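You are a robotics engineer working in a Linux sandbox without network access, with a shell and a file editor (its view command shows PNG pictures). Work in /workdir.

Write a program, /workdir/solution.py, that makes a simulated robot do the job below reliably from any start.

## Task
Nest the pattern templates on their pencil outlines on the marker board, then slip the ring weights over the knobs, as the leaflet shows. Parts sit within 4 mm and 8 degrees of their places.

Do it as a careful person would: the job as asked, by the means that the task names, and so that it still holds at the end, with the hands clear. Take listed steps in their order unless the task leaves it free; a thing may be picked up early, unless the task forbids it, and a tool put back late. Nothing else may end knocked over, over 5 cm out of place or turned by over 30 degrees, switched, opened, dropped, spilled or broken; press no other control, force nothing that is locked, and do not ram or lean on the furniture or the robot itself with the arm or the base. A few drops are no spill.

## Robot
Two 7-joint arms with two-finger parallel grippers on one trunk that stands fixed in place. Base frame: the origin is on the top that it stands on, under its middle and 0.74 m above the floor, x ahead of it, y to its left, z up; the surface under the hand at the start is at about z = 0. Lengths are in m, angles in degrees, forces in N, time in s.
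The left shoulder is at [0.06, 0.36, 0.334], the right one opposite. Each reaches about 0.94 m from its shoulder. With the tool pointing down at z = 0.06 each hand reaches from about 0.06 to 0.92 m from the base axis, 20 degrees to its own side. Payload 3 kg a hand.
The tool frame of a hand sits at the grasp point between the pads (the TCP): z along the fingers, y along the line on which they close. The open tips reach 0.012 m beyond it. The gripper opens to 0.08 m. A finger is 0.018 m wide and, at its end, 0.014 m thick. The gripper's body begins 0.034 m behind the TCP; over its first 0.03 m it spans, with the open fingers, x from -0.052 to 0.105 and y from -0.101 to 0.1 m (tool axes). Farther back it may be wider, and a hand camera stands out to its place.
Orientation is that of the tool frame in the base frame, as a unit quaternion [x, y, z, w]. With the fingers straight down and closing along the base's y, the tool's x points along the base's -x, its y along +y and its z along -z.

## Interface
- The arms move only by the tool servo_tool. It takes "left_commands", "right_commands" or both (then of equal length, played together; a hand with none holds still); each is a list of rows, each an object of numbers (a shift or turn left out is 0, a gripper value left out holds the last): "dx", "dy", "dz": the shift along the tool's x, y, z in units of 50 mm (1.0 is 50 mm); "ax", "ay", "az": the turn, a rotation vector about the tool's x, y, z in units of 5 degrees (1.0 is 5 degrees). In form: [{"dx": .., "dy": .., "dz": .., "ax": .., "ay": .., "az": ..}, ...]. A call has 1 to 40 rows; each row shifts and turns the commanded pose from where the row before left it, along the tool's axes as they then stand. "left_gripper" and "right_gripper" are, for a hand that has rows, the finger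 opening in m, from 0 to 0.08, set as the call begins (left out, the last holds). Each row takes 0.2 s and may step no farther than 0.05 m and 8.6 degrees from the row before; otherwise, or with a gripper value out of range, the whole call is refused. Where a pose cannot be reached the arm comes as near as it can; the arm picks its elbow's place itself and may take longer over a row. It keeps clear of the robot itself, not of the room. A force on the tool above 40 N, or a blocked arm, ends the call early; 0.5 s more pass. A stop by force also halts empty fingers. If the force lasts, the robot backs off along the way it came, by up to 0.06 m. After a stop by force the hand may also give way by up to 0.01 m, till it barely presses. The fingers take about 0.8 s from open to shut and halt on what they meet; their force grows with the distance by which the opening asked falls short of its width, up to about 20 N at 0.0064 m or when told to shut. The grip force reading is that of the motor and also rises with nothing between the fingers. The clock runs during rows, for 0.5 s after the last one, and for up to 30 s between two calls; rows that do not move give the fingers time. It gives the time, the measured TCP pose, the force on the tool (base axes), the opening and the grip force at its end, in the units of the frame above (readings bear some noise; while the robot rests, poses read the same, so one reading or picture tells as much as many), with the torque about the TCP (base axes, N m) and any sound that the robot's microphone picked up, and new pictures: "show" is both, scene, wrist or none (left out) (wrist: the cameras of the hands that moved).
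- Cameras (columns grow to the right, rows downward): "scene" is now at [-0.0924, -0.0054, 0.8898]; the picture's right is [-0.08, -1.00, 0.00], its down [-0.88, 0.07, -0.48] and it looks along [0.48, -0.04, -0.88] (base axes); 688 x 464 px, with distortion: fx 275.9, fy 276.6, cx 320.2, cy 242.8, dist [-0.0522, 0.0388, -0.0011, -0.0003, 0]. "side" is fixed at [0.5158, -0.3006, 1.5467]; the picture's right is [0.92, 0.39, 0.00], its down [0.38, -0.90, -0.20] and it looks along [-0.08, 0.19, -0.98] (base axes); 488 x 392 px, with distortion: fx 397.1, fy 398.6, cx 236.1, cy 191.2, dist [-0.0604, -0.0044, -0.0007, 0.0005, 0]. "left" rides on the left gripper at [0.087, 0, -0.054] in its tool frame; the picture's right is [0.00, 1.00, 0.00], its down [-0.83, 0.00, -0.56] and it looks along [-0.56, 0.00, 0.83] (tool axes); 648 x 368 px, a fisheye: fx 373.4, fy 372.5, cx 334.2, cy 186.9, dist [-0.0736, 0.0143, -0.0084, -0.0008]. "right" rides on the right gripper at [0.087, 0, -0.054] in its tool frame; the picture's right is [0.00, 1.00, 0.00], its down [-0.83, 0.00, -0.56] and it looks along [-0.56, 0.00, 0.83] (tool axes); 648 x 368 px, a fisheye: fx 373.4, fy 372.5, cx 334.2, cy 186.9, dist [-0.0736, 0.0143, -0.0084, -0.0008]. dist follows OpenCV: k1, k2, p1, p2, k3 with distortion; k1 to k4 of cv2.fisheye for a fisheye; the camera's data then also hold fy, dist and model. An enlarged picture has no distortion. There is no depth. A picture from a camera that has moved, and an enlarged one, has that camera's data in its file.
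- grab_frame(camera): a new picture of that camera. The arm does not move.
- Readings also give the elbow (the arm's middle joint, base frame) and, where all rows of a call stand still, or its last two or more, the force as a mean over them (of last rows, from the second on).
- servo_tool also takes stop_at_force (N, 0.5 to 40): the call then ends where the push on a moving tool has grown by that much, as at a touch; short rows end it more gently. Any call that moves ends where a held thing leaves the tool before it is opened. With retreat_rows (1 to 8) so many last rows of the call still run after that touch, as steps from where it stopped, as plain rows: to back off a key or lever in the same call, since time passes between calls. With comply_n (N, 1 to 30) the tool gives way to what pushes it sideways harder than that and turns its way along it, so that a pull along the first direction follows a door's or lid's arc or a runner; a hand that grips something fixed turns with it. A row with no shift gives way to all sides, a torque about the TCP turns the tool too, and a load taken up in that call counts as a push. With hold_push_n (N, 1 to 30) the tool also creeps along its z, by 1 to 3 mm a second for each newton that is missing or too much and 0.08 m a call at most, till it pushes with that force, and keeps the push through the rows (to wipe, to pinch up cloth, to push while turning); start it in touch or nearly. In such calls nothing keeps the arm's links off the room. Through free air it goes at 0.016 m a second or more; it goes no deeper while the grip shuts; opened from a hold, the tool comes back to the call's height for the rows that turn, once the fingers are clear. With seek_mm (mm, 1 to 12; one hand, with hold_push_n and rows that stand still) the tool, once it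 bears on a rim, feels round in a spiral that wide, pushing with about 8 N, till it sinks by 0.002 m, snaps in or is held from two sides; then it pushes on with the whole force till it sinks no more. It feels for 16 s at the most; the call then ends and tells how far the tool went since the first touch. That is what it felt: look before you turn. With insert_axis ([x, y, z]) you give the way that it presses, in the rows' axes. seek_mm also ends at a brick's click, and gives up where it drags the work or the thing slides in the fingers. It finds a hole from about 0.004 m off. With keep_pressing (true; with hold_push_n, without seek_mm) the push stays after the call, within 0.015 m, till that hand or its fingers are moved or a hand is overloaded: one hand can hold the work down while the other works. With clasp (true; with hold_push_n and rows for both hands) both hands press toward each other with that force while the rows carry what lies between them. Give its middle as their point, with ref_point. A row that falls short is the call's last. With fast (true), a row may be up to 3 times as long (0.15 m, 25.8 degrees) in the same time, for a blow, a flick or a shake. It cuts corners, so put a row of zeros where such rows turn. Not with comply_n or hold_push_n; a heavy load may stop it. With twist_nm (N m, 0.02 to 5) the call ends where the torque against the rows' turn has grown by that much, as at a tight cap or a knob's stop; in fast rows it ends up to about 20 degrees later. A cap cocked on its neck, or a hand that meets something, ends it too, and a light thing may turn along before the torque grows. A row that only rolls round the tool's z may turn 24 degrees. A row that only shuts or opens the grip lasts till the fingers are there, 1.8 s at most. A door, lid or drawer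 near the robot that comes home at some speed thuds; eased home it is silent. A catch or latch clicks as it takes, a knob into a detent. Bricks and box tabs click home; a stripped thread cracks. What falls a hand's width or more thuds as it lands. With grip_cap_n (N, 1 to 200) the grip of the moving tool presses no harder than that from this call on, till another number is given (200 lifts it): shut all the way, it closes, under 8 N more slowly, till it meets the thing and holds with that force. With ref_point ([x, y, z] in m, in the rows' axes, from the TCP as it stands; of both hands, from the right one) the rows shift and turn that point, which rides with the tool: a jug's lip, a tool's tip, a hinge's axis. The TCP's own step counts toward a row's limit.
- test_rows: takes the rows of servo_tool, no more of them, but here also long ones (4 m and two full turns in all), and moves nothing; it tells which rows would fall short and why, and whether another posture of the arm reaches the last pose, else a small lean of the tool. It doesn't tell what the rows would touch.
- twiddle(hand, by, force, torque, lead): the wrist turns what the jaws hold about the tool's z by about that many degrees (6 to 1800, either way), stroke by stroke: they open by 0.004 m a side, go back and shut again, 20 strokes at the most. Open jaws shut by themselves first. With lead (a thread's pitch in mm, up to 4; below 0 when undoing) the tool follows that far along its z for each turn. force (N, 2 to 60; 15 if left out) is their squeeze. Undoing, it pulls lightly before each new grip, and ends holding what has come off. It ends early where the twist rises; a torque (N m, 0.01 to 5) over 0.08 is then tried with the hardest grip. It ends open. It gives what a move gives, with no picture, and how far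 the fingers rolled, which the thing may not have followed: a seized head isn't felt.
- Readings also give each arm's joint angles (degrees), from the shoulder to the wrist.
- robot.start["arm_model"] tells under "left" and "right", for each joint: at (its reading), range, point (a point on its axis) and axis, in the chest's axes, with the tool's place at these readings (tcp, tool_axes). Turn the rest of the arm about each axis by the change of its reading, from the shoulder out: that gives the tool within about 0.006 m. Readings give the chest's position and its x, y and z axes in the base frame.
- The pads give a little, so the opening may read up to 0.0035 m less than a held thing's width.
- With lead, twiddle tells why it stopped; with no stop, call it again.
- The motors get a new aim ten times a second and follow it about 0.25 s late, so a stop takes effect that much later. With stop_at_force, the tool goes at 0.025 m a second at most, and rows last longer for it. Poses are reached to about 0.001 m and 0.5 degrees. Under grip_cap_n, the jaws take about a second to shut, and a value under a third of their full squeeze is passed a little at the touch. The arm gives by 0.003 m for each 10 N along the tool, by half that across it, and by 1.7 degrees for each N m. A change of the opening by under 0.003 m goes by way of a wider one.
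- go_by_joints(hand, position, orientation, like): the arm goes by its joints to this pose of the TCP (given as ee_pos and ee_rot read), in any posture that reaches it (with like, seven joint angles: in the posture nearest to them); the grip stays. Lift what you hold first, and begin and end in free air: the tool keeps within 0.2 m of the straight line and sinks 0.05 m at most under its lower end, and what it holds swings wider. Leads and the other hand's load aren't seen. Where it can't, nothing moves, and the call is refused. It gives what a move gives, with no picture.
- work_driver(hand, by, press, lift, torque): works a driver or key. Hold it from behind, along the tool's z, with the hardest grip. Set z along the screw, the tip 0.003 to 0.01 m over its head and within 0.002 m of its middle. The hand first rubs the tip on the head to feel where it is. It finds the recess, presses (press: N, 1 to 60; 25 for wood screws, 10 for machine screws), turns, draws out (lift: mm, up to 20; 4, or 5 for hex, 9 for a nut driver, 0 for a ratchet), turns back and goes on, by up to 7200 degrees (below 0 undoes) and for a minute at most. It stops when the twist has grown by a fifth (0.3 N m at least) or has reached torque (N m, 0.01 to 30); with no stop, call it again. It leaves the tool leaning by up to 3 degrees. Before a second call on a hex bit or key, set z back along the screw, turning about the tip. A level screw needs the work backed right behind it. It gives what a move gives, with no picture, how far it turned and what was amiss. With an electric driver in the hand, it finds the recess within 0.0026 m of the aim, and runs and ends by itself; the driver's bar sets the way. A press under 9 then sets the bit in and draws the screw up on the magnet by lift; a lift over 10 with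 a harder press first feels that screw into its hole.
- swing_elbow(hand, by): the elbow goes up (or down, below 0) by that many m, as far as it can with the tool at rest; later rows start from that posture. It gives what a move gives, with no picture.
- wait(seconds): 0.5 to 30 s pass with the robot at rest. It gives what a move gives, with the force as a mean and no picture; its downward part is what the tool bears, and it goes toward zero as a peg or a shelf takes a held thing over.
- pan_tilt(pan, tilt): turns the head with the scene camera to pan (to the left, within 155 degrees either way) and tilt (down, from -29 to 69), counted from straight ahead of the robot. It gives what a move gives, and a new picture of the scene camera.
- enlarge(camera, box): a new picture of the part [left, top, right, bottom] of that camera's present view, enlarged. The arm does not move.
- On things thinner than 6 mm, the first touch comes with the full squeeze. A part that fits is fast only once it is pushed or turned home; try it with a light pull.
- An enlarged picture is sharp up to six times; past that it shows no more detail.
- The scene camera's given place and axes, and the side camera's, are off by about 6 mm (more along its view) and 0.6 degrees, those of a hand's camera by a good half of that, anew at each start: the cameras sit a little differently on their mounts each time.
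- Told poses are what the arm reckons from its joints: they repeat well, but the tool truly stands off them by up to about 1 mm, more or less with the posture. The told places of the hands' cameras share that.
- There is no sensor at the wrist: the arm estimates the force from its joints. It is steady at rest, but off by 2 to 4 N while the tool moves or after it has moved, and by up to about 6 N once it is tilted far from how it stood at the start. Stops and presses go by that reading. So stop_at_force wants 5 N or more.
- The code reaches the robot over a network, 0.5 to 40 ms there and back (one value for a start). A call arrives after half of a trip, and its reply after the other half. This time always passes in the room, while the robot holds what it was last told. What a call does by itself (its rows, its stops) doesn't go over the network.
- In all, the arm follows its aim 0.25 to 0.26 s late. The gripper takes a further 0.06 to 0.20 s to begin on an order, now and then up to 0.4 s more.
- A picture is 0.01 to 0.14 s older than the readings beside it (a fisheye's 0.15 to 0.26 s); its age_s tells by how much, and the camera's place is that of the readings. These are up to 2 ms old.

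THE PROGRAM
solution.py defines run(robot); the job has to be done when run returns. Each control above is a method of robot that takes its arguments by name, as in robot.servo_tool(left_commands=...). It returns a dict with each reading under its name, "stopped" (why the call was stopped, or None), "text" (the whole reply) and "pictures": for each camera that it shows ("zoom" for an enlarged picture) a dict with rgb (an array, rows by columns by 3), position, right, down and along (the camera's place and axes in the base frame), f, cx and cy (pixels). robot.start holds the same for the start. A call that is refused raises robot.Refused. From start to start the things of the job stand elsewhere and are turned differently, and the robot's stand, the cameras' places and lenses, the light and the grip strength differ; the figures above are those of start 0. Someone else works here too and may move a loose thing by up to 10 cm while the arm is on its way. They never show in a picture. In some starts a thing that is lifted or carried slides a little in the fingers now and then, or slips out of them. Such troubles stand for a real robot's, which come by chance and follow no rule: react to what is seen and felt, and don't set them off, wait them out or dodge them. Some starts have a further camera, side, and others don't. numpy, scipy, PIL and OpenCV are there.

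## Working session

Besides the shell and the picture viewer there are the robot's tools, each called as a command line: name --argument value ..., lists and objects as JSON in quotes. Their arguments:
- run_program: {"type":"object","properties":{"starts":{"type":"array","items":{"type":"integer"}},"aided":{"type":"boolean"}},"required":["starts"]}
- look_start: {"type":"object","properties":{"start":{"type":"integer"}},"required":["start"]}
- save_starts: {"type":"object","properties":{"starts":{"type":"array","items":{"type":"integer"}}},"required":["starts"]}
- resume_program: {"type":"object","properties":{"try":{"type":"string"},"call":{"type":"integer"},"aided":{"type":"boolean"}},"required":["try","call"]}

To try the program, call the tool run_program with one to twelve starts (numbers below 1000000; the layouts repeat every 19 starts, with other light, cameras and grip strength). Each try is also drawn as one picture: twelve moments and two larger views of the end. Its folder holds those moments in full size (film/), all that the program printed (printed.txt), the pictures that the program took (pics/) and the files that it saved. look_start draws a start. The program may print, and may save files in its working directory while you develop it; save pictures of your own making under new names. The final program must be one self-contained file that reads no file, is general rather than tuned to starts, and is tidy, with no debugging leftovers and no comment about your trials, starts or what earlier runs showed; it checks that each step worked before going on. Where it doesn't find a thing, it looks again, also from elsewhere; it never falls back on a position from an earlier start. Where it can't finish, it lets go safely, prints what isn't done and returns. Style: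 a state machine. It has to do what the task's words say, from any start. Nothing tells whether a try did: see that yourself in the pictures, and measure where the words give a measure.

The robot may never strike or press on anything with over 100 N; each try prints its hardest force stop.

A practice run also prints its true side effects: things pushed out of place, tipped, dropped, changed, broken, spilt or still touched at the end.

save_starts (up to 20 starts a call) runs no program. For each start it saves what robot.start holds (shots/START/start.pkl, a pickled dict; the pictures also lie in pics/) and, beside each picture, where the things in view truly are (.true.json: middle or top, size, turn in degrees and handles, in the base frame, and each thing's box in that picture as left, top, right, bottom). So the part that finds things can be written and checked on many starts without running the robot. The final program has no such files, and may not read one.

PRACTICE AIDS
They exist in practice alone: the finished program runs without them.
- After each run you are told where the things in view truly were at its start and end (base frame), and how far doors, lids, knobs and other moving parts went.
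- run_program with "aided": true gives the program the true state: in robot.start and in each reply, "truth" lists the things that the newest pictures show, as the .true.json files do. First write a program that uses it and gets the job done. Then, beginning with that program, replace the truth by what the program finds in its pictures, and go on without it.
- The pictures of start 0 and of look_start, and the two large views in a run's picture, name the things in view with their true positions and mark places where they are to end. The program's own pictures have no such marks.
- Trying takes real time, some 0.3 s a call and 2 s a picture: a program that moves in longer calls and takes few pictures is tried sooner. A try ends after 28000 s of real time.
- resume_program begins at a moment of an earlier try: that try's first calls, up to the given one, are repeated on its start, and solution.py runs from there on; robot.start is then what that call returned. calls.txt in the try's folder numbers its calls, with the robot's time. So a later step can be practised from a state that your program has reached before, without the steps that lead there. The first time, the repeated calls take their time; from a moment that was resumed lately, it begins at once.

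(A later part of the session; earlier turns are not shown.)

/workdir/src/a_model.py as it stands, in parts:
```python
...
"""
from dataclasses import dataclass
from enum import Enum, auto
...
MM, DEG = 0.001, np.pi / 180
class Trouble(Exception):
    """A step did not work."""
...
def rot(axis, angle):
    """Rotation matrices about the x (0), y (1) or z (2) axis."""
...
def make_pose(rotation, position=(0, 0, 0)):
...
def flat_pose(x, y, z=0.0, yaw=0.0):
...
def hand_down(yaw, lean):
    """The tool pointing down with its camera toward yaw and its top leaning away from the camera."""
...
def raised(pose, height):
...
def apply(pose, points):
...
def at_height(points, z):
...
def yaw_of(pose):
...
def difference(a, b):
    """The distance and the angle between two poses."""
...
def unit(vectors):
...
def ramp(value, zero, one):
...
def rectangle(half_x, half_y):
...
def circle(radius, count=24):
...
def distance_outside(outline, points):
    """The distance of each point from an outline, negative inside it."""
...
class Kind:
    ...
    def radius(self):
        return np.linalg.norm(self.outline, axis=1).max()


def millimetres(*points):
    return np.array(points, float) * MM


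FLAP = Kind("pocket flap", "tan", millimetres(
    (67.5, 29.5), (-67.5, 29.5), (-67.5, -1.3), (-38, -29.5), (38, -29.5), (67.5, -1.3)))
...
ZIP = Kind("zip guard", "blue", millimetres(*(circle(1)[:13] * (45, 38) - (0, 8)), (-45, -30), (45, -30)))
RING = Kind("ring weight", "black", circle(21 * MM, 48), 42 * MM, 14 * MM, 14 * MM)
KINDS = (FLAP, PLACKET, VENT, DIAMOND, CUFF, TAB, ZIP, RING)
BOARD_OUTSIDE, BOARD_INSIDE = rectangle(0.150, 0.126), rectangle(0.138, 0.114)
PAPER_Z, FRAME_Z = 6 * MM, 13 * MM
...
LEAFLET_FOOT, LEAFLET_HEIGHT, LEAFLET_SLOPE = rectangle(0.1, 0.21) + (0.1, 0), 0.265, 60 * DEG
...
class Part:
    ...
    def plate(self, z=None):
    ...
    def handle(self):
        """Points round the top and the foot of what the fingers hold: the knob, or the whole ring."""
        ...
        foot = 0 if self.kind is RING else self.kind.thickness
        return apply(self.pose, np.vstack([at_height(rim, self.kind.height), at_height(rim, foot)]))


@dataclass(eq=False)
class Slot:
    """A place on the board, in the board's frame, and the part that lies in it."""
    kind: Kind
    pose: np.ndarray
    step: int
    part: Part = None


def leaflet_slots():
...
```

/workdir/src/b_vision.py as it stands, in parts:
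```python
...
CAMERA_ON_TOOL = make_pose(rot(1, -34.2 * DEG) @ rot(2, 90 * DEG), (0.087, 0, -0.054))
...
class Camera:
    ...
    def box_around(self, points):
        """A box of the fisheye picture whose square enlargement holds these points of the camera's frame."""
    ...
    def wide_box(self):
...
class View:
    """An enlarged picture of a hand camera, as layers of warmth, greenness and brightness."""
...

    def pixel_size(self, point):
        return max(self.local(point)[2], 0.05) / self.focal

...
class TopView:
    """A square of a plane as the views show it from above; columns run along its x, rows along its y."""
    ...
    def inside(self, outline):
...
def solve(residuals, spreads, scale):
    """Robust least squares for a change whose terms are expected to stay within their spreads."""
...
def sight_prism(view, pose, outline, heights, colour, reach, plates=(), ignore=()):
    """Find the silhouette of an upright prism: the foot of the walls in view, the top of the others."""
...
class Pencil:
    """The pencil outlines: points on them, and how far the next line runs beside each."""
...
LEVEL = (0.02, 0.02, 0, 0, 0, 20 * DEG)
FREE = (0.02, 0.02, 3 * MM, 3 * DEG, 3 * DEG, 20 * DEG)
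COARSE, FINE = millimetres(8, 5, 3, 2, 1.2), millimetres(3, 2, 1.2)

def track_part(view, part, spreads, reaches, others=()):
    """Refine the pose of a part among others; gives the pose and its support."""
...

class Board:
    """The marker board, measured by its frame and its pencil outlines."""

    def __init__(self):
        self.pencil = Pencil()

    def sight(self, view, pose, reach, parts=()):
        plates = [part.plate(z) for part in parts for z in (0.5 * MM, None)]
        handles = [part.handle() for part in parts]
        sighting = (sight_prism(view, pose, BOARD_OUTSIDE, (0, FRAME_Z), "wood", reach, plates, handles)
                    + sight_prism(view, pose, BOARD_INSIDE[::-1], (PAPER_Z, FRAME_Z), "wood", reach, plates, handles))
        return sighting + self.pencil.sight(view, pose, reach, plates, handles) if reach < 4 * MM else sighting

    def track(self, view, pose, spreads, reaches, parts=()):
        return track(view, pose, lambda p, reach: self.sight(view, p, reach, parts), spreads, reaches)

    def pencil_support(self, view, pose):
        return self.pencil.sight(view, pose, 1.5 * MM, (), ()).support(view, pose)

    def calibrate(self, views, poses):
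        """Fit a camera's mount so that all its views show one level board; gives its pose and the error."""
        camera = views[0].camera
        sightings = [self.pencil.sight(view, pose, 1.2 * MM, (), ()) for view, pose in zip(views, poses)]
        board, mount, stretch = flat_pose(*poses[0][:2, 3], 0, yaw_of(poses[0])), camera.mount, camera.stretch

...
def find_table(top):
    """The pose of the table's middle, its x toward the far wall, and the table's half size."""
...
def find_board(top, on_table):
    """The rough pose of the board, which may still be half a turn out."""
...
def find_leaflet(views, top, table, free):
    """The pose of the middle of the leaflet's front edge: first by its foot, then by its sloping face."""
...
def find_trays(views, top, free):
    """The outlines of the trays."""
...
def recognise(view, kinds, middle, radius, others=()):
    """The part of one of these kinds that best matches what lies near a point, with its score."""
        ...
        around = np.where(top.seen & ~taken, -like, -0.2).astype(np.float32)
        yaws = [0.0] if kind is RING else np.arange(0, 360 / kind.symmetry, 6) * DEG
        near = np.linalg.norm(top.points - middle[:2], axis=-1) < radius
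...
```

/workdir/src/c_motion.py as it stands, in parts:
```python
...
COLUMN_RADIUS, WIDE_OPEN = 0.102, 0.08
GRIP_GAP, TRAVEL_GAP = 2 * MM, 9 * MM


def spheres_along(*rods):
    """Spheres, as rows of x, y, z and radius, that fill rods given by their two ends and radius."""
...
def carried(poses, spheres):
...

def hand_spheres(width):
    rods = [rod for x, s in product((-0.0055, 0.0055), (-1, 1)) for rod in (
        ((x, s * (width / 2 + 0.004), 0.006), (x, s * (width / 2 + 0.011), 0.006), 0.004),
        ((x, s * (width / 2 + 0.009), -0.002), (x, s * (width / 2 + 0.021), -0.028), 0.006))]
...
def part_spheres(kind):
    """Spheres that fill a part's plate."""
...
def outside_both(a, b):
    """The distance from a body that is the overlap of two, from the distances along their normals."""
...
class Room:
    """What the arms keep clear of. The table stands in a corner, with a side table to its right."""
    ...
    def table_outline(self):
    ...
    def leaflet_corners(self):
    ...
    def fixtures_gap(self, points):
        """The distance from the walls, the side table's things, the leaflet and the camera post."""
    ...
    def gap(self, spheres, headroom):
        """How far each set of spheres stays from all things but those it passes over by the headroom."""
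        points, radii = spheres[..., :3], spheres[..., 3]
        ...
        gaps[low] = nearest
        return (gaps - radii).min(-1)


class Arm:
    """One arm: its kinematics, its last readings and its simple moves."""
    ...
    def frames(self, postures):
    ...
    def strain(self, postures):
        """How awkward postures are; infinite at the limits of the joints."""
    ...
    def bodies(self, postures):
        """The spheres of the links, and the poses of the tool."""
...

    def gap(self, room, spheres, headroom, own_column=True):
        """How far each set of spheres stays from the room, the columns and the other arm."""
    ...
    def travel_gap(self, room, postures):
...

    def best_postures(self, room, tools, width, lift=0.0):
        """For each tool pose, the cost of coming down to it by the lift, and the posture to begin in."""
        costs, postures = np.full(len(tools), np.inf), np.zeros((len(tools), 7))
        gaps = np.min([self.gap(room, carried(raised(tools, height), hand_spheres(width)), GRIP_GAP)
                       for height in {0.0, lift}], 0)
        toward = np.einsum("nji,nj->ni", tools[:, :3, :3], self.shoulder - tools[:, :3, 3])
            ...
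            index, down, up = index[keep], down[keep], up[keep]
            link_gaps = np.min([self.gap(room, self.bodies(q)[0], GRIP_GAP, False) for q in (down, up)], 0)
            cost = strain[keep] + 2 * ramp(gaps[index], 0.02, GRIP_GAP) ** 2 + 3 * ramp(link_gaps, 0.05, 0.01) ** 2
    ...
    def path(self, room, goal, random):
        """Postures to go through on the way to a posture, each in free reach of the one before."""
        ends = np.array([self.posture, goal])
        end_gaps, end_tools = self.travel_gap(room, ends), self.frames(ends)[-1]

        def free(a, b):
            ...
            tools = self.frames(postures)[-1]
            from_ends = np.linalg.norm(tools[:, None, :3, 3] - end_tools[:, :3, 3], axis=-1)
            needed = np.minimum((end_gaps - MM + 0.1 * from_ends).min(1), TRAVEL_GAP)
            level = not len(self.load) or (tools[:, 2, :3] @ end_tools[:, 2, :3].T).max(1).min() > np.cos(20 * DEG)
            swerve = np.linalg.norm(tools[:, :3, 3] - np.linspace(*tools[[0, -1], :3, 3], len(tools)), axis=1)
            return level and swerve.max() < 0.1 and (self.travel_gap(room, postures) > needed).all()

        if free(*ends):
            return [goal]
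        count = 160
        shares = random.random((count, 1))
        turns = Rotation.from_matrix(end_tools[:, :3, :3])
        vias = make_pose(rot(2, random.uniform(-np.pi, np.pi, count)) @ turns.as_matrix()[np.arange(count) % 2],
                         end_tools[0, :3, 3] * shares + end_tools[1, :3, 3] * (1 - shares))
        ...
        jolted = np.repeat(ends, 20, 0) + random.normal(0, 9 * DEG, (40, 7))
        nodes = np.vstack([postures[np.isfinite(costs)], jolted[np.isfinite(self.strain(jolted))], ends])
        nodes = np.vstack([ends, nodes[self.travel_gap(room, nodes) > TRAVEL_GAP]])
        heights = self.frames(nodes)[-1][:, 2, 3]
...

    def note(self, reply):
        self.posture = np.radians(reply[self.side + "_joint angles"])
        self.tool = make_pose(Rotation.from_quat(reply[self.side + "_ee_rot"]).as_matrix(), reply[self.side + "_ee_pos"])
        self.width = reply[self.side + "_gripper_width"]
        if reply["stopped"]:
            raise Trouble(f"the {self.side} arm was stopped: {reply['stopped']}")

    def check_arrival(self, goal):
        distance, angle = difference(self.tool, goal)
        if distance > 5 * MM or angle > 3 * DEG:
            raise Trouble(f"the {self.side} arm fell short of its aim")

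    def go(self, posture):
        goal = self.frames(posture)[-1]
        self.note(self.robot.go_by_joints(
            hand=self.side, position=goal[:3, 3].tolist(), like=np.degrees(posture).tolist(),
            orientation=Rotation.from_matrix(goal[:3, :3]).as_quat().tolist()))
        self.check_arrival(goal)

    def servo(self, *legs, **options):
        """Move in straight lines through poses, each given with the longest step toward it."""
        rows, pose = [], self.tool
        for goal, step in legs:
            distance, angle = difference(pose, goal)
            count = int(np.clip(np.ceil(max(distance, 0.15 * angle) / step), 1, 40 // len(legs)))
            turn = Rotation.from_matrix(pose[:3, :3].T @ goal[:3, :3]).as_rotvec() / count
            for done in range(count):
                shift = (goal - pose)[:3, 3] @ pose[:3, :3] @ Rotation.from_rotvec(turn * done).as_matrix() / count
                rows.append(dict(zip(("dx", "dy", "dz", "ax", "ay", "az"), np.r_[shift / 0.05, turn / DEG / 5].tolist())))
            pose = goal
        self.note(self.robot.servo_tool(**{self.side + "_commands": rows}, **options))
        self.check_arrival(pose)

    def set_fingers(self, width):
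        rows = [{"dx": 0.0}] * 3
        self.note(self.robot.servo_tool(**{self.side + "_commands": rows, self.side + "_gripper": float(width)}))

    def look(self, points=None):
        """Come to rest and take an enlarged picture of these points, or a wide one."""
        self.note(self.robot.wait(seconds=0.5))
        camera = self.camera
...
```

View /tmp/a.png

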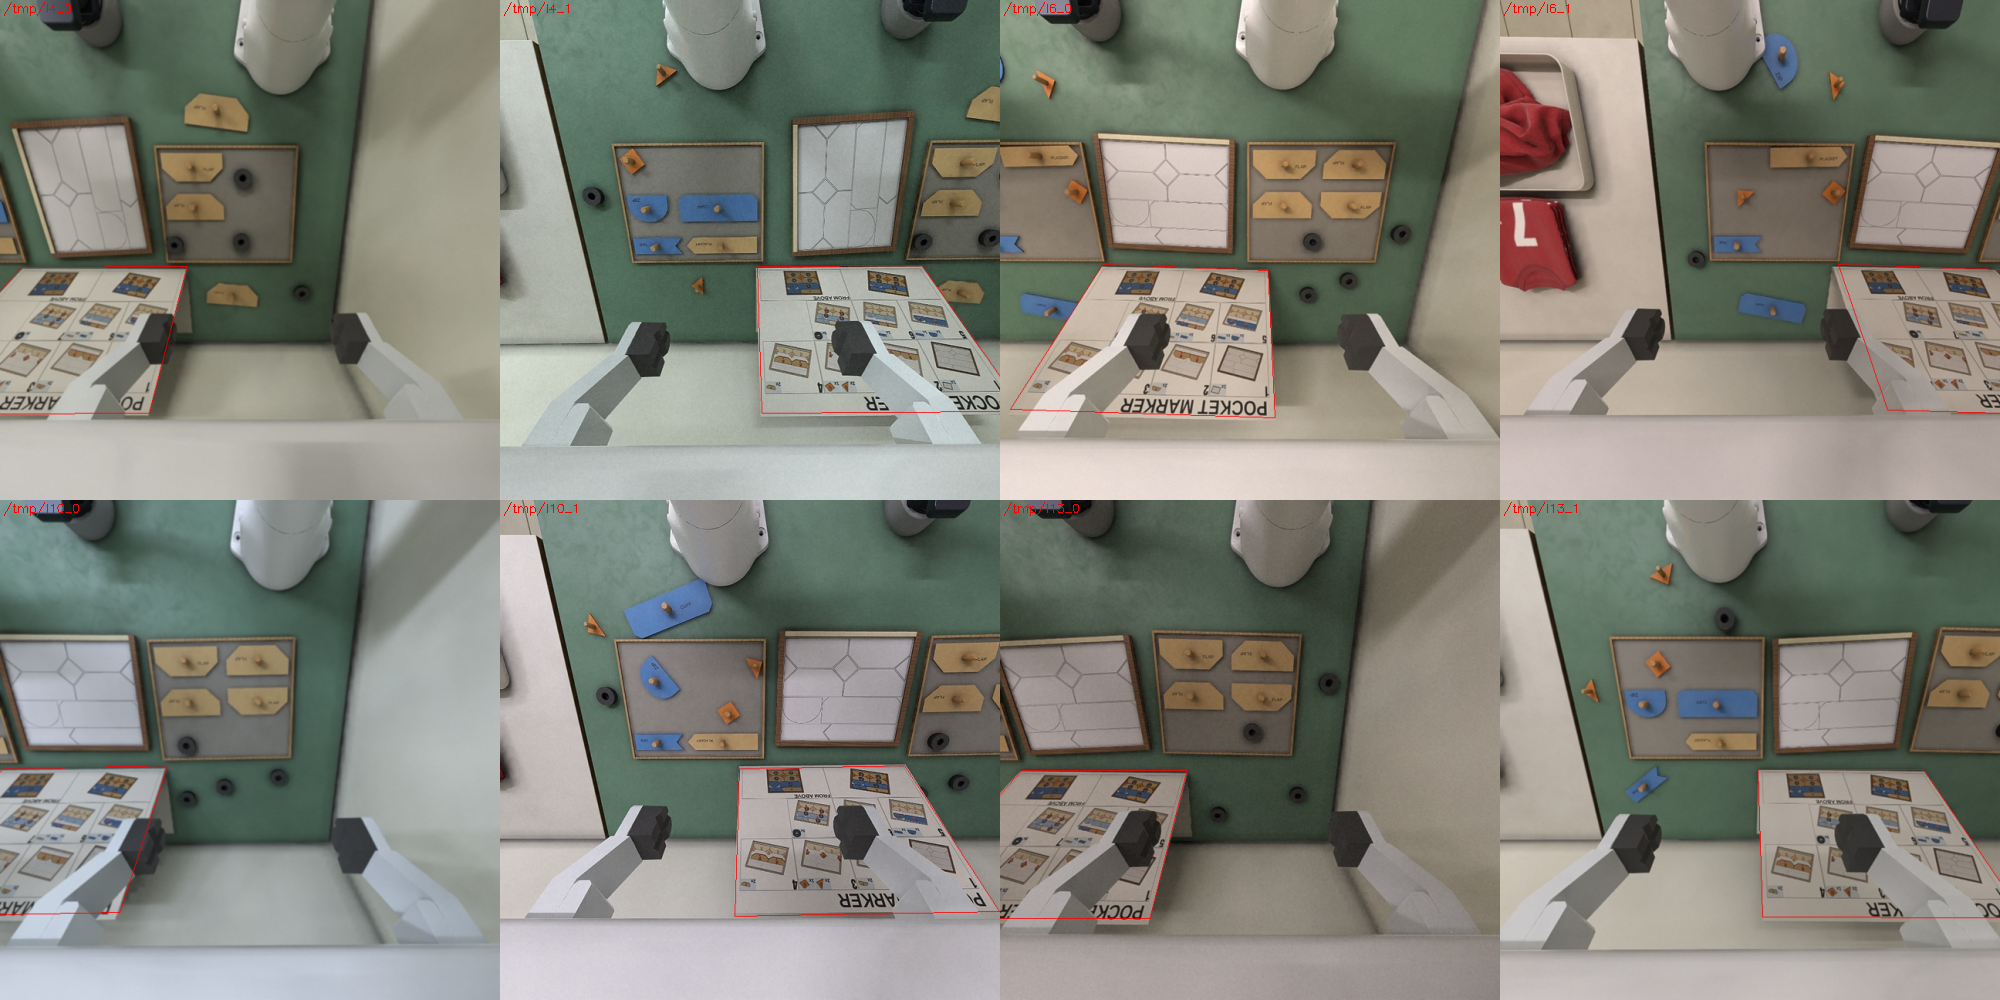

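```bash
cd /workdir && python3 - <<'E'
p='/workdir/src/a_model.py'; s=open(p).read()
s=s.replace('''        return np.linalg.norm(self.outline, axis=1).max()
''','''        return np.linalg.norm(self.outline, axis=1).max()

    def misfit(self, a, b):
        """How far apart the corners of the part lie in two poses, seen from above."""
        corners = at_height(self.outline, 0)
        return np.linalg.norm((apply(a, corners) - apply(b, corners))[:, :2], axis=1).max()
''')
s=s.replace("42 * MM, 14 * MM, 14 * MM)","42 * MM, 14 * MM, 14 * MM, symmetry=36)")
s=s.replace('''        return apply(self.pose, np.vstack([at_height(rim, self.kind.height), at_height(rim, foot)]))
''','''        return apply(self.pose, np.vstack([at_height(rim, self.kind.height), at_height(rim, foot)]))

    def surroundings(self, margin):
        return apply(self.pose, at_height(self.kind.outline + margin * unit(self.kind.outline), 0))
''')
s=s.replace('''    """A place on the board, in the board's frame, and the part that lies in it."""''','''    """A place on the board and, once it is filled, the measured pose of its part; both in the board's frame."""''').replace("    part: Part = None","    seat: np.ndarray = None")
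open(p,'w').write(s)

p='/workdir/src/b_vision.py'; s=open(p).read()
a=s.index("class Board:"); b=s.index("    def pencil_support")
s=s[:a]+'''class Board:
    """The marker board, measured by its frame and its pencil outlines."""

    def __init__(self):
        self.pencil, self.slots, self.pose = Pencil(), leaflet_slots(), None

    def outline(self, scale=1.0):
        return apply(self.pose, at_height(BOARD_OUTSIDE * scale, 0))

    def parts(self, pose):
        return [Part(slot.kind, pose @ slot.seat) for slot in self.slots if slot.seat is not None]

    def sight(self, view, pose, reach, others):
        parts = self.parts(pose) + list(others)
        plates = [part.plate(z) for part in parts for z in (0.5 * MM, None)]
        handles = [part.handle() for part in parts]
        sighting = (sight_prism(view, pose, BOARD_OUTSIDE, (0, FRAME_Z), "wood", reach, plates, handles)
                    + sight_prism(view, pose, BOARD_INSIDE[::-1], (PAPER_Z, FRAME_Z), "wood", reach, plates, handles))
        return sighting + self.pencil.sight(view, pose, reach, plates, handles) if reach < 4 * MM else sighting

    def track(self, view, pose, reaches, others=()):
        return track(view, pose, lambda p, reach: self.sight(view, p, reach, others), FREE, reaches)

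'''+s[b:]
s=s.replace("COARSE, FINE = millimetres(8, 5, 3, 2, 1.2), millimetres(3, 2, 1.2)","ROUGH = millimetres(18, 12, 8, 5, 3, 2, 1.2)\nCOARSE, FINE = ROUGH[2:], ROUGH[4:]")
s=s.replace("yaws = [0.0] if kind is RING else np.arange(0, 360 / kind.symmetry, 6) * DEG","yaws = np.arange(0, 360 / kind.symmetry - 5, 6) * DEG")
open(p,'w').write(s)

p='/workdir/src/c_motion.py'; s=open(p).read()
s=s.replace('''        """How far each set of spheres stays from all things but those it passes over by the headroom."""''','''        """How far each sphere stays from all things but those that it passes over by the headroom."""''').replace("        return (gaps - radii).min(-1)\n","        return gaps - radii\n")
a=s.index("    def gap(self, room, spheres"); b=s.index("    def best_postures")
s=s[:a]+'''    def gaps(self, room, spheres, headroom, own_column=True):
        """How far each sphere stays from the room, the columns and the other arm."""
        points, distances = spheres[..., :3], []
        for arm in [self.other, self][:1 + own_column]:
            off_axis = np.linalg.norm(points[..., :2] - arm.shoulder[:2], axis=-1)
            radius = COLUMN_RADIUS + 0.04 * (arm is not self) * (points[..., 2] > 0.2)
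            distances.append(outside_both(off_axis - radius, points[..., 2] - 0.5))
        links, tool = self.other.bodies(self.other.posture)
        other = np.vstack([links, carried(tool, HAND_BOUNDS)])
        distances.append((cdist(points.reshape(-1, 3), other[:, :3]) - other[:, 3] - 0.02).min(1).reshape(off_axis.shape))
        return np.minimum(room.gap(spheres, headroom), np.min(distances, 0) - spheres[..., 3])

    def travel_gaps(self, room, postures):
        """The centres of all spheres of the arm and its load in these postures, and their gaps."""
        links, tools = self.bodies(postures)
        hand = carried(tools, np.vstack([hand_spheres(self.width), self.load]))
        return (np.hstack([hand, links])[..., :3],
                np.hstack([self.gaps(room, hand, TRAVEL_GAP), self.gaps(room, links, TRAVEL_GAP, False)]))

'''+s[b:]
s=s.replace("hand_spheres(width)), GRIP_GAP)\n","hand_spheres(width)), GRIP_GAP).min(1)\n").replace("GRIP_GAP, False) for q in","GRIP_GAP, False).min(1) for q in")
s=s.replace("        end_gaps, end_tools = self.travel_gap(room, ends), self.frames(ends)[-1]\n","        (end_points, end_gaps), end_tools = self.travel_gaps(room, ends), self.frames(ends)[-1]\n")
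a=s.index("            from_ends = "); b=s.index("        if free(*ends)")
s=s[:a]+'''            swerve = np.linalg.norm(tools[:, :3, 3] - np.linspace(*tools[[0, -1], :3, 3], len(tools)), axis=1)
            tips = (tools[:, 2, :3] @ end_tools[:, 2, :3].T).max(1).min() < np.cos(20 * DEG)
            if swerve.max() > 0.12 or (tips and len(self.load)):
                return False
            points, gaps = self.travel_gaps(room, postures)
            near_end = 1 - ramp(np.linalg.norm(points[:, None] - end_points, axis=-1), 0, 0.1) ** 2
            return (gaps > TRAVEL_GAP - (near_end * np.maximum(TRAVEL_GAP + MM - end_gaps, 0)).max(1)).all()

'''+s[b:]
s=s.replace("jolted[np.isfinite(self.strain(jolted))], ends])","jolted[np.isfinite(self.strain(jolted))]])").replace("nodes[self.travel_gap(room, nodes) > TRAVEL_GAP]","nodes[self.travel_gaps(room, nodes)[1].min(1) > TRAVEL_GAP]")
open(p,'w').write(s)
E
cat > src/d_job.py <<'E'
# ------------------------------------------------------------------------------- the state machine

LEANS = np.array([-24, -12, 0, 12, 22, 32, 40, 47, 54]) * DEG
YAWS = np.arange(0, 360, 10) * DEG
LEAN_COSTS = ((LEANS[:, None] - 10 * DEG) / (22 * DEG)) ** 2
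CARRY_Z, FINGER_ROOM = 0.053, 10 * MM
TOUCH_FORCE = 10
MOST_SETBACKS_IN_A_ROW, MOST_STEPS = 10, 500


def grips(kind):
    """The tool's poses in a part's frame, by lean and yaw, with the fingertips just clear of what is below."""
    lean, yaw = np.meshgrid(LEANS, YAWS, indexing="ij")
    poses = hand_down(yaw, lean)
    tips = 2.6 * MM if kind is RING else kind.thickness + 5 * MM
    poses[..., 2, 3] = tips + 0.010 * np.cos(lean) + 0.009 * np.abs(np.sin(lean))
    return poses


def viewpoints(target, distance, yaws, leans):
    """Tool poses from which the camera looks at a point."""
    tools = hand_down(*(grid.ravel() for grid in np.meshgrid(yaws, leans)))
    tools[:, :3, 3] = target - (tools @ CAMERA_ON_TOOL @ (0, 0, distance, 1))[:, :3]
    return tools


def lift_from(pose):
    return max(CARRY_Z - pose[2, 3], 0.04)


@dataclass
class Plan:
    """One move of a part: into a slot or, with no slot, to a spare place."""
    cost: float
    arm: Arm
    part: Part
    grip: np.ndarray
    posture: np.ndarray
    goal: np.ndarray
    slot: Slot = None


class State(Enum):
    RAISE_HANDS = auto()
    SURVEY = auto()
    CALIBRATE = auto()
    FIND_PARTS = auto()
    SEARCH = auto()
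    CHOOSE = auto()
    APPROACH = auto()
    GRASP = auto()
    CARRY = auto()
    SET_DOWN = auto()
    RELEASE = auto()
    INSPECT = auto()
    RECOVER = auto()
    LET_GO = auto()
    WITHDRAW = auto()
    DONE = auto()


class Job:
    """Each state has a method of the same name, which returns the next state or raises Trouble."""

    def __init__(self, robot):
        self.robot = robot
        self.arms = left, right = Arm(robot, "left"), Arm(robot, "right")
        left.other, right.other = right, left
        self.board, self.room, self.loose = Board(), None, []
        self.plan, self.held = None, None
        self.parked = set()
        self.inspected = True
        self.setbacks = 0
        self.random = np.random.default_rng(0)

    def run(self):
        state, steps = State.RAISE_HANDS, 0
        while state is not State.DONE:
            steps += 1
            if steps == MOST_STEPS:
                state = State.LET_GO
            try:
                state = getattr(self, state.name.lower())()
            except (Trouble, self.robot.Refused) as trouble:
                print(f"{state.name}: {trouble}")
                self.setbacks += 1
                onward = State.RECOVER if self.setbacks <= MOST_SETBACKS_IN_A_ROW else State.LET_GO
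                state = {State.LET_GO: State.WITHDRAW, State.WITHDRAW: State.DONE}.get(state, onward)
        missing = [f"{slot.kind.name} (step {slot.step})" for slot in self.open_slots()]
        print("Not done: " + ", ".join(missing) if missing else
              "All parts are in place." if self.inspected else "Not done: the last check of the board")

    # ---- states: getting to know the table

    def raise_hands(self):
        for arm in self.arms:
            if arm.tool[2, 3] < 0.4:
                arm.servo((raised(arm.tool, 0.42 - arm.tool[2, 3]), 0.04))
        for arm in sorted(self.arms, key=lambda a: -abs(a.tool[1, 3])):
            tool = self.lookouts([arm.shoulder[1] * 0.83])[0]
            toward = (arm.shoulder - tool[:3, 3]) @ tool[:3, :3]
            arm.go(arm.solve(tool, -arm.mirror * np.arctan2(toward[1], toward[0]), False))
        self.parked = set(self.arms)
        return State.SURVEY

    def survey(self):
        for arm in sorted(self.arms, key=lambda a: a.tool[2, 3]):
            self.park(arm)
        views = [arm.look() for arm in self.arms]
        top = TopView(views, (0.35, 0), 0.9, 4 * MM)
        table, half_size = find_table(top)
        free = top.inside(apply(table, at_height(rectangle(*half_size), 0)))
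        self.locate_board(top, free)
        free &= ~top.inside(self.board.outline())
        leaflet = find_leaflet(views, top, table, free)
        free &= ~top.inside(apply(leaflet, at_height(LEAFLET_FOOT, 0)))
        self.room = Room(table, half_size, leaflet, find_trays(views, top, free))
        self.furnish()
        return State.FIND_PARTS if all(arm.camera.calibrated for arm in self.arms) else State.CALIBRATE

    def calibrate(self):
        arm = next(arm for arm in self.arms if not arm.camera.calibrated)
        arm.camera.mount, arm.camera.stretch = np.eye(4), np.ones(2)
        views, poses = [], []
        for turn, lean, distance in ((0, 30, 0.32), (-80, 10, 0.2), (80, 10, 0.2), (170, 10, 0.2)):
            self.view_board(arm, arm.mirror * turn * DEG, lean * DEG, distance)
            views.append(arm.look(self.board.outline(1.15)))
            pose, support = self.board.track(views[-1], self.board.pose, ROUGH)
            if support < 0.5:
                raise Trouble("the board's outlines are not clear")
            poses.append(pose)
        self.board.pose, error = self.board.calibrate(views, poses)
        if error > 0.6 * MM:
            raise Trouble(f"the views of the {arm.side} camera do not agree")
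        arm.camera.calibrated = True
        return State.SURVEY if arm.other.camera.calibrated else State.CALIBRATE

    def find_parts(self):
        for arm in self.arms:
            self.scan(arm, own_side=True)
        return State.CHOOSE

    def search(self):
        """Look over the table from other places until the part that is wanted next is found."""
        kind = self.open_slots()[0].kind
        for across, ahead in product((0, 0.6, -0.6), (0, 0.7, -0.6)):
            target = apply(self.room.table, at_height(self.room.half_size[None] * (ahead, across), 0))[0]
            arm = min(self.arms, key=lambda a: abs(a.shoulder[1] - target[1]))
            tools = viewpoints(target, 0.35, YAWS[::3], np.array([0, 15, 30]) * DEG)
            if self.visit(arm, tools, 2 * self.random.random(len(tools))):
                self.scan(arm, own_side=False)
                if any(part.kind is kind for part in self.loose):
                    return State.CHOOSE
        self.setbacks += MOST_SETBACKS_IN_A_ROW // 3
        raise Trouble(f"no {kind.name} is to be seen")

    # ---- states: moving one part

    def choose(self):
        slots = self.open_slots()
        if not self.inspected and (not slots or slots[0] is next(s for s in self.board.slots if s.kind is RING)):
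            return State.INSPECT
        if not slots:
            return State.WITHDRAW
        slot = slots[0]
        goal = self.board.pose @ slot.pose
        strays = [part for part in self.loose if distance_outside(self.board.outline()[:, :2], part.plate()).min() < -0.01]
        parts = [part for part in strays or self.loose if part.kind is slot.kind]
        if not parts and not strays:
            return State.SEARCH
        plans = self.plans(parts, [goal], slot)
        if min((plan.cost for plan in plans), default=np.inf) > 9:
            for part in parts or strays:
                plans += [replace(plan, cost=plan.cost + 3) for plan in self.plans([part], self.spare_places(part)[:4])]
        self.plan = min(plans, key=lambda plan: plan.cost, default=None)
        if self.plan is None:
            raise Trouble(f"no grip for the {slot.kind.name} is clear")
        return State.APPROACH

    def approach(self):
        arm, part = self.plan.arm, self.plan.part
        self.furnish()
        arm.set_fingers(part.kind.grip_width + FINGER_ROOM)
        self.travel(arm, self.plan.posture)
        seen = self.measure(arm.look(part.surroundings(0.025)), part)
        if seen is None:
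            self.loose.remove(part)
            raise Trouble(f"the {part.kind.name} is not where it was")
        part.pose = seen
        return State.GRASP

    def grasp(self):
        arm, part = self.plan.arm, self.plan.part
        aim, lift = part.pose @ self.plan.grip, lift_from(part.pose)
        arm.servo((raised(aim, lift - 0.01), 0.01), (aim, 0.005), stop_at_force=TOUCH_FORCE)
        arm.set_fingers(0)
        self.hold(np.linalg.solve(arm.tool, part.pose))
        self.check_grip()
        arm.servo((raised(arm.tool, 0.012), 0.004), (raised(arm.tool, lift), 0.012))
        self.check_grip()
        return State.CARRY

    def carry(self):
        plan, arm, kind = self.plan, self.plan.arm, self.plan.part.kind
        self.furnish(without=plan.part)
        places = np.array(self.spare_places(plan.part) if plan.goal is None else [plan.goal]).reshape(-1, 1, 4, 4)
        goals = (places @ make_pose(rot(2, YAWS[::len(YAWS) // kind.symmetry]))).reshape(-1, 4, 4)
        costs, postures = arm.best_postures(self.room, goals @ np.linalg.inv(self.held),
                                            kind.grip_width + FINGER_ROOM, CARRY_Z - goals[:, 2, 3].min(initial=0.01))
        if not np.isfinite(costs).any():
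            raise Trouble(f"the {kind.name} cannot be set down as it is held")
        best = np.argmin(costs + 0.3 * np.linalg.norm(postures - arm.posture, axis=1))
        plan.goal = goals[best]
        if plan.slot:
            plan.slot.pose = np.linalg.solve(self.board.pose, plan.goal)
        self.travel(arm, postures[best])
        self.check_grip()
        return State.SET_DOWN

    def set_down(self):
        """Bring the part over its place by sight, touch down, and correct it until it sits."""
        arm, kind = self.plan.arm, self.plan.part.kind
        clear = FLAP.height if kind is RING else 0.01
        goal, seen, aim = self.sight_load()
        arm.servo((raised(aim, clear + 0.01), 0.012), (raised(aim, clear), 0.005), stop_at_force=TOUCH_FORCE)
        goal, seen, aim = self.sight_load()
        height = clear
        for attempt in range(4):
            arm.servo((raised(aim, height), 0.004))
            arm.press((raised(aim, 3 * MM), 0.003), (aim, MM))
            goal, seen, aim = self.sight_load()
            misfit, above = kind.misfit(seen, goal), seen[2, 3] - goal[2, 3]
            if above < 2 * MM and (kind is RING or not self.plan.slot or misfit < (0.5 + 0.25 * attempt) * MM):
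                return State.RELEASE
            height = 3 * MM if above < 2 * MM else clear
            arm.servo((raised(arm.tool, max(height - above, 3 * MM)), 0.004))
        raise Trouble(f"the {kind.name} does not go into its place")

    def release(self):
        arm, part, slot = self.plan.arm, self.plan.part, self.plan.slot
        part.pose = self.plan.goal
        arm.set_fingers(part.kind.grip_width + FINGER_ROOM)
        self.hold(None)
        arm.servo((raised(arm.tool, lift_from(part.pose)), 0.012))
        if slot:
            view = arm.look(part.surroundings(0.06))
            slot.seat = slot.pose
            self.loose.remove(part)
            self.inspected = False
            if not self.check_seat(view, self.sight_board(view), slot, 1.5 * MM):
                raise Trouble(f"the {part.kind.name} does not sit in its place")
            self.setbacks = 0
        return State.CHOOSE

    def inspect(self):
        arm = self.plan.arm if self.plan else self.arms[0]
        self.furnish()
        self.view_board(arm, 0, 30 * DEG, 0.32)
        arm.set_fingers(WIDE_OPEN)
        view = arm.look(self.board.outline(1.1))
        board = self.sight_board(view)
        if not all([self.check_seat(view, board, slot, 3 * MM) for slot in self.board.slots if slot.seat is not None]):
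            raise Trouble("a part is out of its place")
        self.inspected = True
        return State.CHOOSE

    # ---- states: setbacks and the end

    def recover(self):
        if self.room is None:
            return State.RAISE_HANDS
        for arm in self.arms:
            arm.rest(1.0)
            holding = len(arm.load) and arm.width > self.plan.part.kind.grip_width / 2
            if len(arm.load) and not holding:
                self.loose.remove(self.plan.part)
                self.hold(None)
            if arm.tool[2, 3] < CARRY_Z + 0.015:
                arm.servo((raised(arm.tool, CARRY_Z + 0.025 - arm.tool[2, 3]), 0.008))
        if self.held is None:
            return State.SURVEY
        self.plan.slot = self.plan.goal = None
        return State.CARRY

    def let_go(self):
        for arm in self.arms:
            if len(arm.load):
                arm.press((raised(arm.tool, -(arm.tool @ self.held)[2, 3]), 0.003))
                arm.set_fingers(self.plan.part.kind.grip_width + FINGER_ROOM)
                self.hold(None)
            if arm.tool[2, 3] < CARRY_Z:
                arm.servo((raised(arm.tool, CARRY_Z), 0.012))
        return State.WITHDRAW

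    def withdraw(self):
        if self.room:
            self.furnish()
            for arm in sorted(self.arms, key=lambda a: a.tool[2, 3]):
                self.park(arm)
        return State.DONE

    # ---- looking

    def locate_board(self, top, on_table):
        """Find the board and which way round it lies."""
        board = self.board
        board.pose = find_board(top, on_table)
        arm = min(self.arms, key=lambda a: np.linalg.norm(a.tool[:3, 3] - board.pose[:3, 3]))
        view = arm.look(board.outline(1.2))
        pose, support = max((board.track(view, board.pose @ flat_pose(0, 0, 0, turn), ROUGH) for turn in (0, np.pi)),
                            key=lambda result: result[1])
        if support < 0.4:
            raise Trouble("the board's outlines are not clear")
        board.pose = flat_pose(*view.onto_level(pose[:3, 3], 0), yaw_of(pose))

    def scan(self, arm, own_side):
        """Bring the list of loose parts up to date with what an arm's camera shows."""
        view, room = arm.look(), self.room
        top = TopView([view], room.table[:2, 3], room.half_size.max(), 2.5 * MM, flat_pose(0, 0, 8 * MM),
                      [room.leaflet_corners()])
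        area = top.inside(room.table_outline()) & (room.fixtures_gap(at_height(top.points, 0)) > 0)
        if own_side:
            area &= (top.points[..., 1] - (arm.tool[1, 3] + arm.other.tool[1, 3]) / 2) * arm.shoulder[1] > -0.01
        for colour, least_width in (("blue", 0.016), ("tan", 0.024), ("orange", 0.011), ("black", 0.02)):
            kinds, like = [kind for kind in KINDS if kind.colour == colour], top.colour(colour) > 0.5
            for part in [part for part in self.loose if part.kind in kinds]:
                shown = like[top.inside(part.plate()) & top.seen & area]
                if len(shown) > 50 and shown.mean() < 0.5:
                    self.loose.remove(part)
            unknown = like & area
            for _ in range(12):
                for part in self.parts():
                    if part.kind in kinds:
                        unknown &= ~top.inside(part.surroundings(4 * MM))
                depth = cv2.distanceTransform(unknown.astype(np.uint8), cv2.DIST_L2, 5) * top.cell
                if 2 * depth.max() - top.cell < least_width:
                    break
                point = top.points[np.unravel_index(np.argmax(depth), depth.shape)]
                unknown &= ~top.inside(point + circle(0.025))
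                self.identify(arm, kinds, point)

    def identify(self, arm, kinds, point):
        reach = 0.8 * max(kind.radius for kind in kinds)
        view = arm.look(at_height(point + circle(2 * reach + 0.02), 0))
        score, part = recognise(view, kinds, point, reach, self.parts())
        if score < 0.4:
            return
        seen = self.measure(view, part)
        if seen is not None and all(other.kind is not part.kind or difference(seen, other.pose)[0] > 0.012
                                    for other in self.parts()):
            self.loose.append(Part(part.kind, seen))

    def measure(self, view, part):
        """The pose of a loose part near where it is thought to be, lying flat or not; None if it is not there."""
        others = [other for other in self.parts(without=part) if difference(other.pose, part.pose)[0] < 0.2]
        floor = self.room.floor(self.board.pose, part.pose[:2, 3])
        start = flat_pose(*view.onto_level(part.pose[:3, 3], floor), yaw_of(part.pose))
        turns = (0, np.pi) if part.kind.symmetry == 1 else (0,)
        pose, support = max((track_part(view, Part(part.kind, start @ flat_pose(0, 0, 0, turn)), LEVEL, COARSE, others)
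                             for turn in turns), key=lambda result: result[1])
        return pose if support > 0.6 else None

    def sight_board(self, view, others=()):
        pose, support = self.board.track(view, self.board.pose, COARSE[1:], others)
        if support < 0.4 or difference(pose, self.board.pose)[0] > 8 * MM:
            raise Trouble("the board is not where it was")
        return pose

    def sight_load(self):
        """Measure the held part against its place; gives both poses and the tool pose that joins them."""
        arm, kind, slot, goal = self.plan.arm, self.plan.part.kind, self.plan.slot, self.plan.goal
        self.check_grip()
        view = arm.look(np.vstack([Part(kind, arm.tool @ self.held).surroundings(0.015), Part(kind, goal).surroundings(0.04)]))
        seen, support = track_part(view, Part(kind, arm.tool @ self.held), FREE, COARSE[1:])
        if support < 0.5:
            raise Trouble(f"the {kind.name} is not seen in the fingers")
        self.hold(np.linalg.solve(arm.tool, seen))
        if slot:
            goal = self.sight_board(view, [Part(kind, seen)]) @ self.board.target(slot)
        return goal, seen, goal @ np.linalg.inv(self.held)

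    def check_seat(self, view, board, slot, tolerance):
        """Measure the part in a slot; the slot counts as open again unless it sits within the tolerance."""
        part, slot.seat = Part(slot.kind, board @ slot.seat), None
        seen, support = track_part(view, part, LEVEL, FINE, self.board.parts(board))
        seat = np.linalg.solve(board, seen)
        if support > 0.5 and slot.kind.misfit(seat, self.board.target(slot)) < tolerance:
            slot.seat = seat
        return slot.seat is not None

    # ---- planning and moving

    def open_slots(self):
        return [slot for slot in self.board.slots if slot.seat is None]

    def parts(self, without=None):
        return [part for part in self.loose if part is not without] + self.board.parts(self.board.pose)

    def furnish(self, without=None):
        self.room.furnish(self.board.pose, self.parts(without))

    def hold(self, held):
        self.held = held
        self.plan.arm.load = np.zeros((0, 4)) if held is None else carried(held, part_spheres(self.plan.part.kind))

    def check_grip(self):
        kind = self.plan.part.kind
        if not -4.5 * MM < self.plan.arm.width - kind.grip_width < 3 * MM:
            raise Trouble(f"the {kind.name} is not in the fingers")

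    def grip_costs(self, arm, kind, pose):
        costs, postures = arm.best_postures(self.room, (pose @ grips(kind)).reshape(-1, 4, 4),
                                            kind.grip_width + FINGER_ROOM, lift_from(pose))
        return costs.reshape(len(LEANS), -1), postures.reshape(len(LEANS), -1, 7)

    def plans(self, parts, goals, slot=None):
        """For each arm, part and goal, the best grip that is clear at both ends. Setbacks vary the choice."""
        plans = []
        for arm in self.arms if parts else ():
            kind = parts[0].kind
            self.furnish(without=min(parts, key=lambda part: difference(part.pose, self.board.pose)[0]))
            ends = [self.grip_costs(arm, kind, goal) for goal in goals]
            for part in parts:
                self.furnish(without=part)
                costs, postures = self.grip_costs(arm, kind, part.pose)
                costs = costs + LEAN_COSTS + max(self.setbacks - 1, 0) * self.random.random(costs.shape)
                for goal, (end_costs, end_postures) in zip(goals, ends):
                    total = costs + np.min([
                        np.roll(end_costs, turn, 1) + 0.3 * np.linalg.norm(np.roll(end_postures, turn, 1) - postures, axis=-1)
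                        for turn in range(0, len(YAWS), len(YAWS) // kind.symmetry)], 0)
                    best = np.unravel_index(np.argmin(total), total.shape)
                    if np.isfinite(total[best]):
                        plans.append(Plan(total[best], arm, part, grips(kind)[best], postures[best], goal, slot))
        return plans

    def spare_places(self, part):
        """Poses where a part can lie flat and clear of everything, the handiest first."""
        room, places = self.room, []
        self.furnish(without=part)
        points = apply(room.table, at_height(self.random.uniform(-1, 1, (1500, 2)) * (room.half_size - 0.11), 0))[:, :2]
        points = points[distance_outside(self.board.outline()[:, :2], points) > 0]
        poses = np.array([flat_pose(*point, room.floor(self.board.pose, point), self.random.choice(YAWS))
                          for point in points])
        gaps = room.gap(carried(raised(poses, MM), part_spheres(part.kind)), 0).min(1)
        reach = np.min([np.linalg.norm(points - arm.shoulder[:2], axis=1) for arm in self.arms], 0)
        costs = (ramp(reach, 0.38, 0.2) + ramp(gaps, 0.05, 0) * 0.3 + ramp(room.fixtures_gap(poses[:, :3, 3]), 0.15, 0)
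                 + np.linalg.norm(points - part.pose[:2, 3], axis=1))
        return [poses[i] for i in np.argsort(costs) if gaps[i] > 0.012 and reach[i] > 0.25][:20]

    def travel(self, arm, posture):
        self.park(arm.other)
        self.parked.discard(arm)
        for waypoint in arm.path(self.room, posture, self.random):
            arm.go(waypoint)

    def visit(self, arm, tools, penalties):
        """Go to the best of these tool poses, if one is free."""
        self.park(arm.other)
        costs, postures = arm.best_postures(self.room, tools, WIDE_OPEN)
        if np.isfinite(costs).any():
            self.travel(arm, postures[np.argmin(costs + penalties)])
        return np.isfinite(costs).any()

    def view_board(self, arm, turn, lean, distance):
        """Aim a camera at the board, about so far turned from facing its own shoulder, and so leaning."""
        middle = self.board.pose[:3, 3]
        yaw = np.arctan2(*(arm.shoulder - middle)[1::-1]) + turn
        changes = np.array([0, -10, 10, -20, 20]) * DEG
        penalties = 4 * np.add.outer(np.abs(changes), np.abs(changes)).ravel()
        if not self.visit(arm, viewpoints(middle, distance, yaw + 2 * changes, lean + changes), penalties):
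            raise Trouble("no view of the board is free")

    def lookouts(self, sideways):
        shift = 0.01 * min(self.setbacks, 3) * self.random.uniform(-1, 1)
        return np.vstack([viewpoints((0.44 + shift, y, 0), 0.535, [np.pi], [21 * DEG]) for y in sideways])

    def park(self, arm):
        """Take an arm up to its own side of the board, where its camera overlooks that half of the table."""
        if arm not in self.parked:
            spreads = np.arange(0.38, 0.2, -0.02)
            tools = self.lookouts(self.room.table[1, 3] + np.sign(arm.shoulder[1]) * spreads)
            costs, postures = arm.best_postures(self.room, tools, WIDE_OPEN)
            if not np.isfinite(costs).any():
                raise Trouble(f"the {arm.side} arm has no room to withdraw")
            for waypoint in arm.path(self.room, postures[np.argmin(costs - 10 * spreads)], self.random):
                arm.go(waypoint)
            arm.set_fingers(WIDE_OPEN)
            self.parked.add(arm)


def run(robot):
    Job(robot).run()
E
python3 - <<'E'
p='/workdir/src/a_model.py'; s=open(p).read()
s=s.replace("import dataclass","import dataclass, replace")
open(p,'w').write(s)
p='/workdir/src/b_vision.py'; s=open(p).read()
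s=s.replace('''    def pixel_size(self''','''    def onto_level(self, point, z):
        """The point at this height that the camera sees in line with the given one."""
        eye = self.pose[:3, 3]
        return eye + (point - eye) * (z - eye[2]) / (point[2] - eye[2])

    def pixel_size(self''')
a=s.index("    def pencil_support"); b=s.index("    def calibrate")
s=s[:a]+s[b:]
s=s.replace('''    def sight(self, view, pose, reach, others):''','''    def target(self, slot):
        """Where a slot's part belongs: a template on its outline, a ring round the knob as that truly stands."""
        target = slot.pose.copy()
        for under in self.slots:
            if slot.kind is RING is not under.kind and under.seat is not None and difference(under.pose, target)[0] < 0.01:
                target[:2, 3] = under.seat[:2, 3]
        return target

    def sight(self, view, pose, reach, others):''')
open(p,'w').write(s)
p='/workdir/src/c_motion.py'; s=open(p).read()
a=s.index("    def note(self")
s=s[:a]+'''    def note(self, reply):
        """Take the readings from a reply; tells why the call was stopped, if it was."""
        self.posture = np.radians(reply[self.side + "_joint angles"])
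        self.tool = make_pose(Rotation.from_quat(reply[self.side + "_ee_rot"]).as_matrix(), reply[self.side + "_ee_pos"])
        self.width = reply[self.side + "_gripper_width"]
        return reply["stopped"]

    def check_arrival(self, stopped, goal):
        distance, angle = difference(self.tool, goal)
        if stopped or distance > 5 * MM or angle > 3 * DEG:
            raise Trouble(f"the {self.side} arm did not finish its move ({stopped or 'out of reach'})")

    def go(self, posture):
        goal = self.frames(posture)[-1]
        reply = self.robot.go_by_joints(hand=self.side, position=goal[:3, 3].tolist(), like=np.degrees(posture).tolist(),
                                        orientation=Rotation.from_matrix(goal[:3, :3]).as_quat().tolist())
        self.check_arrival(self.note(reply), goal)

    def rows(self, legs):
        """Servo rows in straight lines through poses, each given with the longest step toward it."""
        rows, pose = [], self.tool
        for goal, step in legs:
            distance, angle = difference(pose, goal)
            count = int(np.clip(np.ceil(max(distance, 0.15 * angle) / step), 1, 40 // len(legs)))
            turn = Rotation.from_matrix(pose[:3, :3].T @ goal[:3, :3]).as_rotvec() / count
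            for done in range(count):
                shift = (goal - pose)[:3, 3] @ pose[:3, :3] @ Rotation.from_rotvec(turn * done).as_matrix() / count
                rows.append(dict(zip(("dx", "dy", "dz", "ax", "ay", "az"), np.r_[shift / 0.05, turn / DEG / 5].tolist())))
            pose = goal
        return {self.side + "_commands": rows}

    def servo(self, *legs, **options):
        self.check_arrival(self.note(self.robot.servo_tool(**self.rows(legs), **options)), legs[-1][0])

    def press(self, *legs):
        """Move as servo does, but only as far as a light touch."""
        self.note(self.robot.servo_tool(**self.rows(legs), stop_at_force=TOUCH_FORCE))

    def set_fingers(self, width):
        still = {self.side + "_commands": [{"dx": 0.0}] * 3, self.side + "_gripper": float(width)}
        self.note(self.robot.servo_tool(**still))

    def rest(self, seconds=0.5):
        self.note(self.robot.wait(seconds=seconds))

    def look(self, points=None):
        """Come to rest and take an enlarged picture of these points, or a wide one."""
        self.rest()
        camera = self.camera
        box = (camera.wide_box() if points is None else
               camera.box_around(apply(np.linalg.inv(self.tool @ CAMERA_ON_TOOL @ camera.mount), points)))
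        return View(self.robot.enlarge(camera=self.side, box=box)["pictures"]["zoom"], camera, self.width)
'''
s=s.replace("GRIP_GAP, TRAVEL_GAP = 2 * MM, 9 * MM\n","GRIP_GAP, TRAVEL_GAP = 2 * MM, 9 * MM\nTOUCH_FORCE = 10\n")
s=s.replace('''

def hand_spheres''','''
HAND_BOUNDS = spheres_along(((0.01, -0.03, -0.06), (0.01, 0.03, -0.06), 0.105))


def hand_spheres''',1).replace("0.021))\n\nHAND_BOUNDS","0.021))\nHAND_BOUNDS")
open(p,'w').write(s)
p='/workdir/src/d_job.py'; s=open(p).read()
s=s.replace("TOUCH_FORCE = 10\n","")
open(p,'w').write(s)
E
python3 - <<'E'
import json,glob,numpy as np
for f in sorted(glob.glob('/workdir/runs/008_start0/pics/0[01]*zoom.json'))[2:7]:
    print(open(f).read())
E
```

```text
{"position": [0.3334, 0.0104, 0.5994], "right": [0.2525, 0.9676, -0.0018], "down": [0.9676, -0.2525, 0.0044], "along": [0.0038, -0.0028, -1.0], "f": 1073.6, "cx": 324.6, "cy": 323.6, "age_s": 0.182}
{"position": [0.3334, 0.0102, 0.5994], "right": [0.2526, 0.9676, -0.0012], "down": [0.9676, -0.2526, 0.0042], "along": [0.0038, -0.0022, -1.0], "f": 2060.2, "cx": 590.8, "cy": 618.4, "age_s": 0.189}
{"position": [0.3334, 0.0102, 0.5994], "right": [0.2527, 0.9676, -0.001], "down": [0.9676, -0.2527, 0.0042], "along": [0.0038, -0.0019, -1.0], "f": 2060.2, "cx": 590.8, "cy": 27.4, "age_s": 0.175}
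{"position": [0.3335, 0.0102, 0.5994], "right": [0.2539, 0.9672, -0.001], "down": [0.9672, -0.2539, 0.0041], "along": [0.0037, -0.0019, -1.0], "f": 2060.2, "cx": 59.2, "cy": 618.4, "age_s": 0.182}
{"position": [0.3335, 0.0105, 0.5994], "right": [0.257, 0.9664, -0.002], "down": [0.9664, -0.257, 0.0041], "along": [0.0034, -0.003, -1.0], "f": 2060.2, "cx": 59.2, "cy": 27.4, "age_s": 0.188}
```

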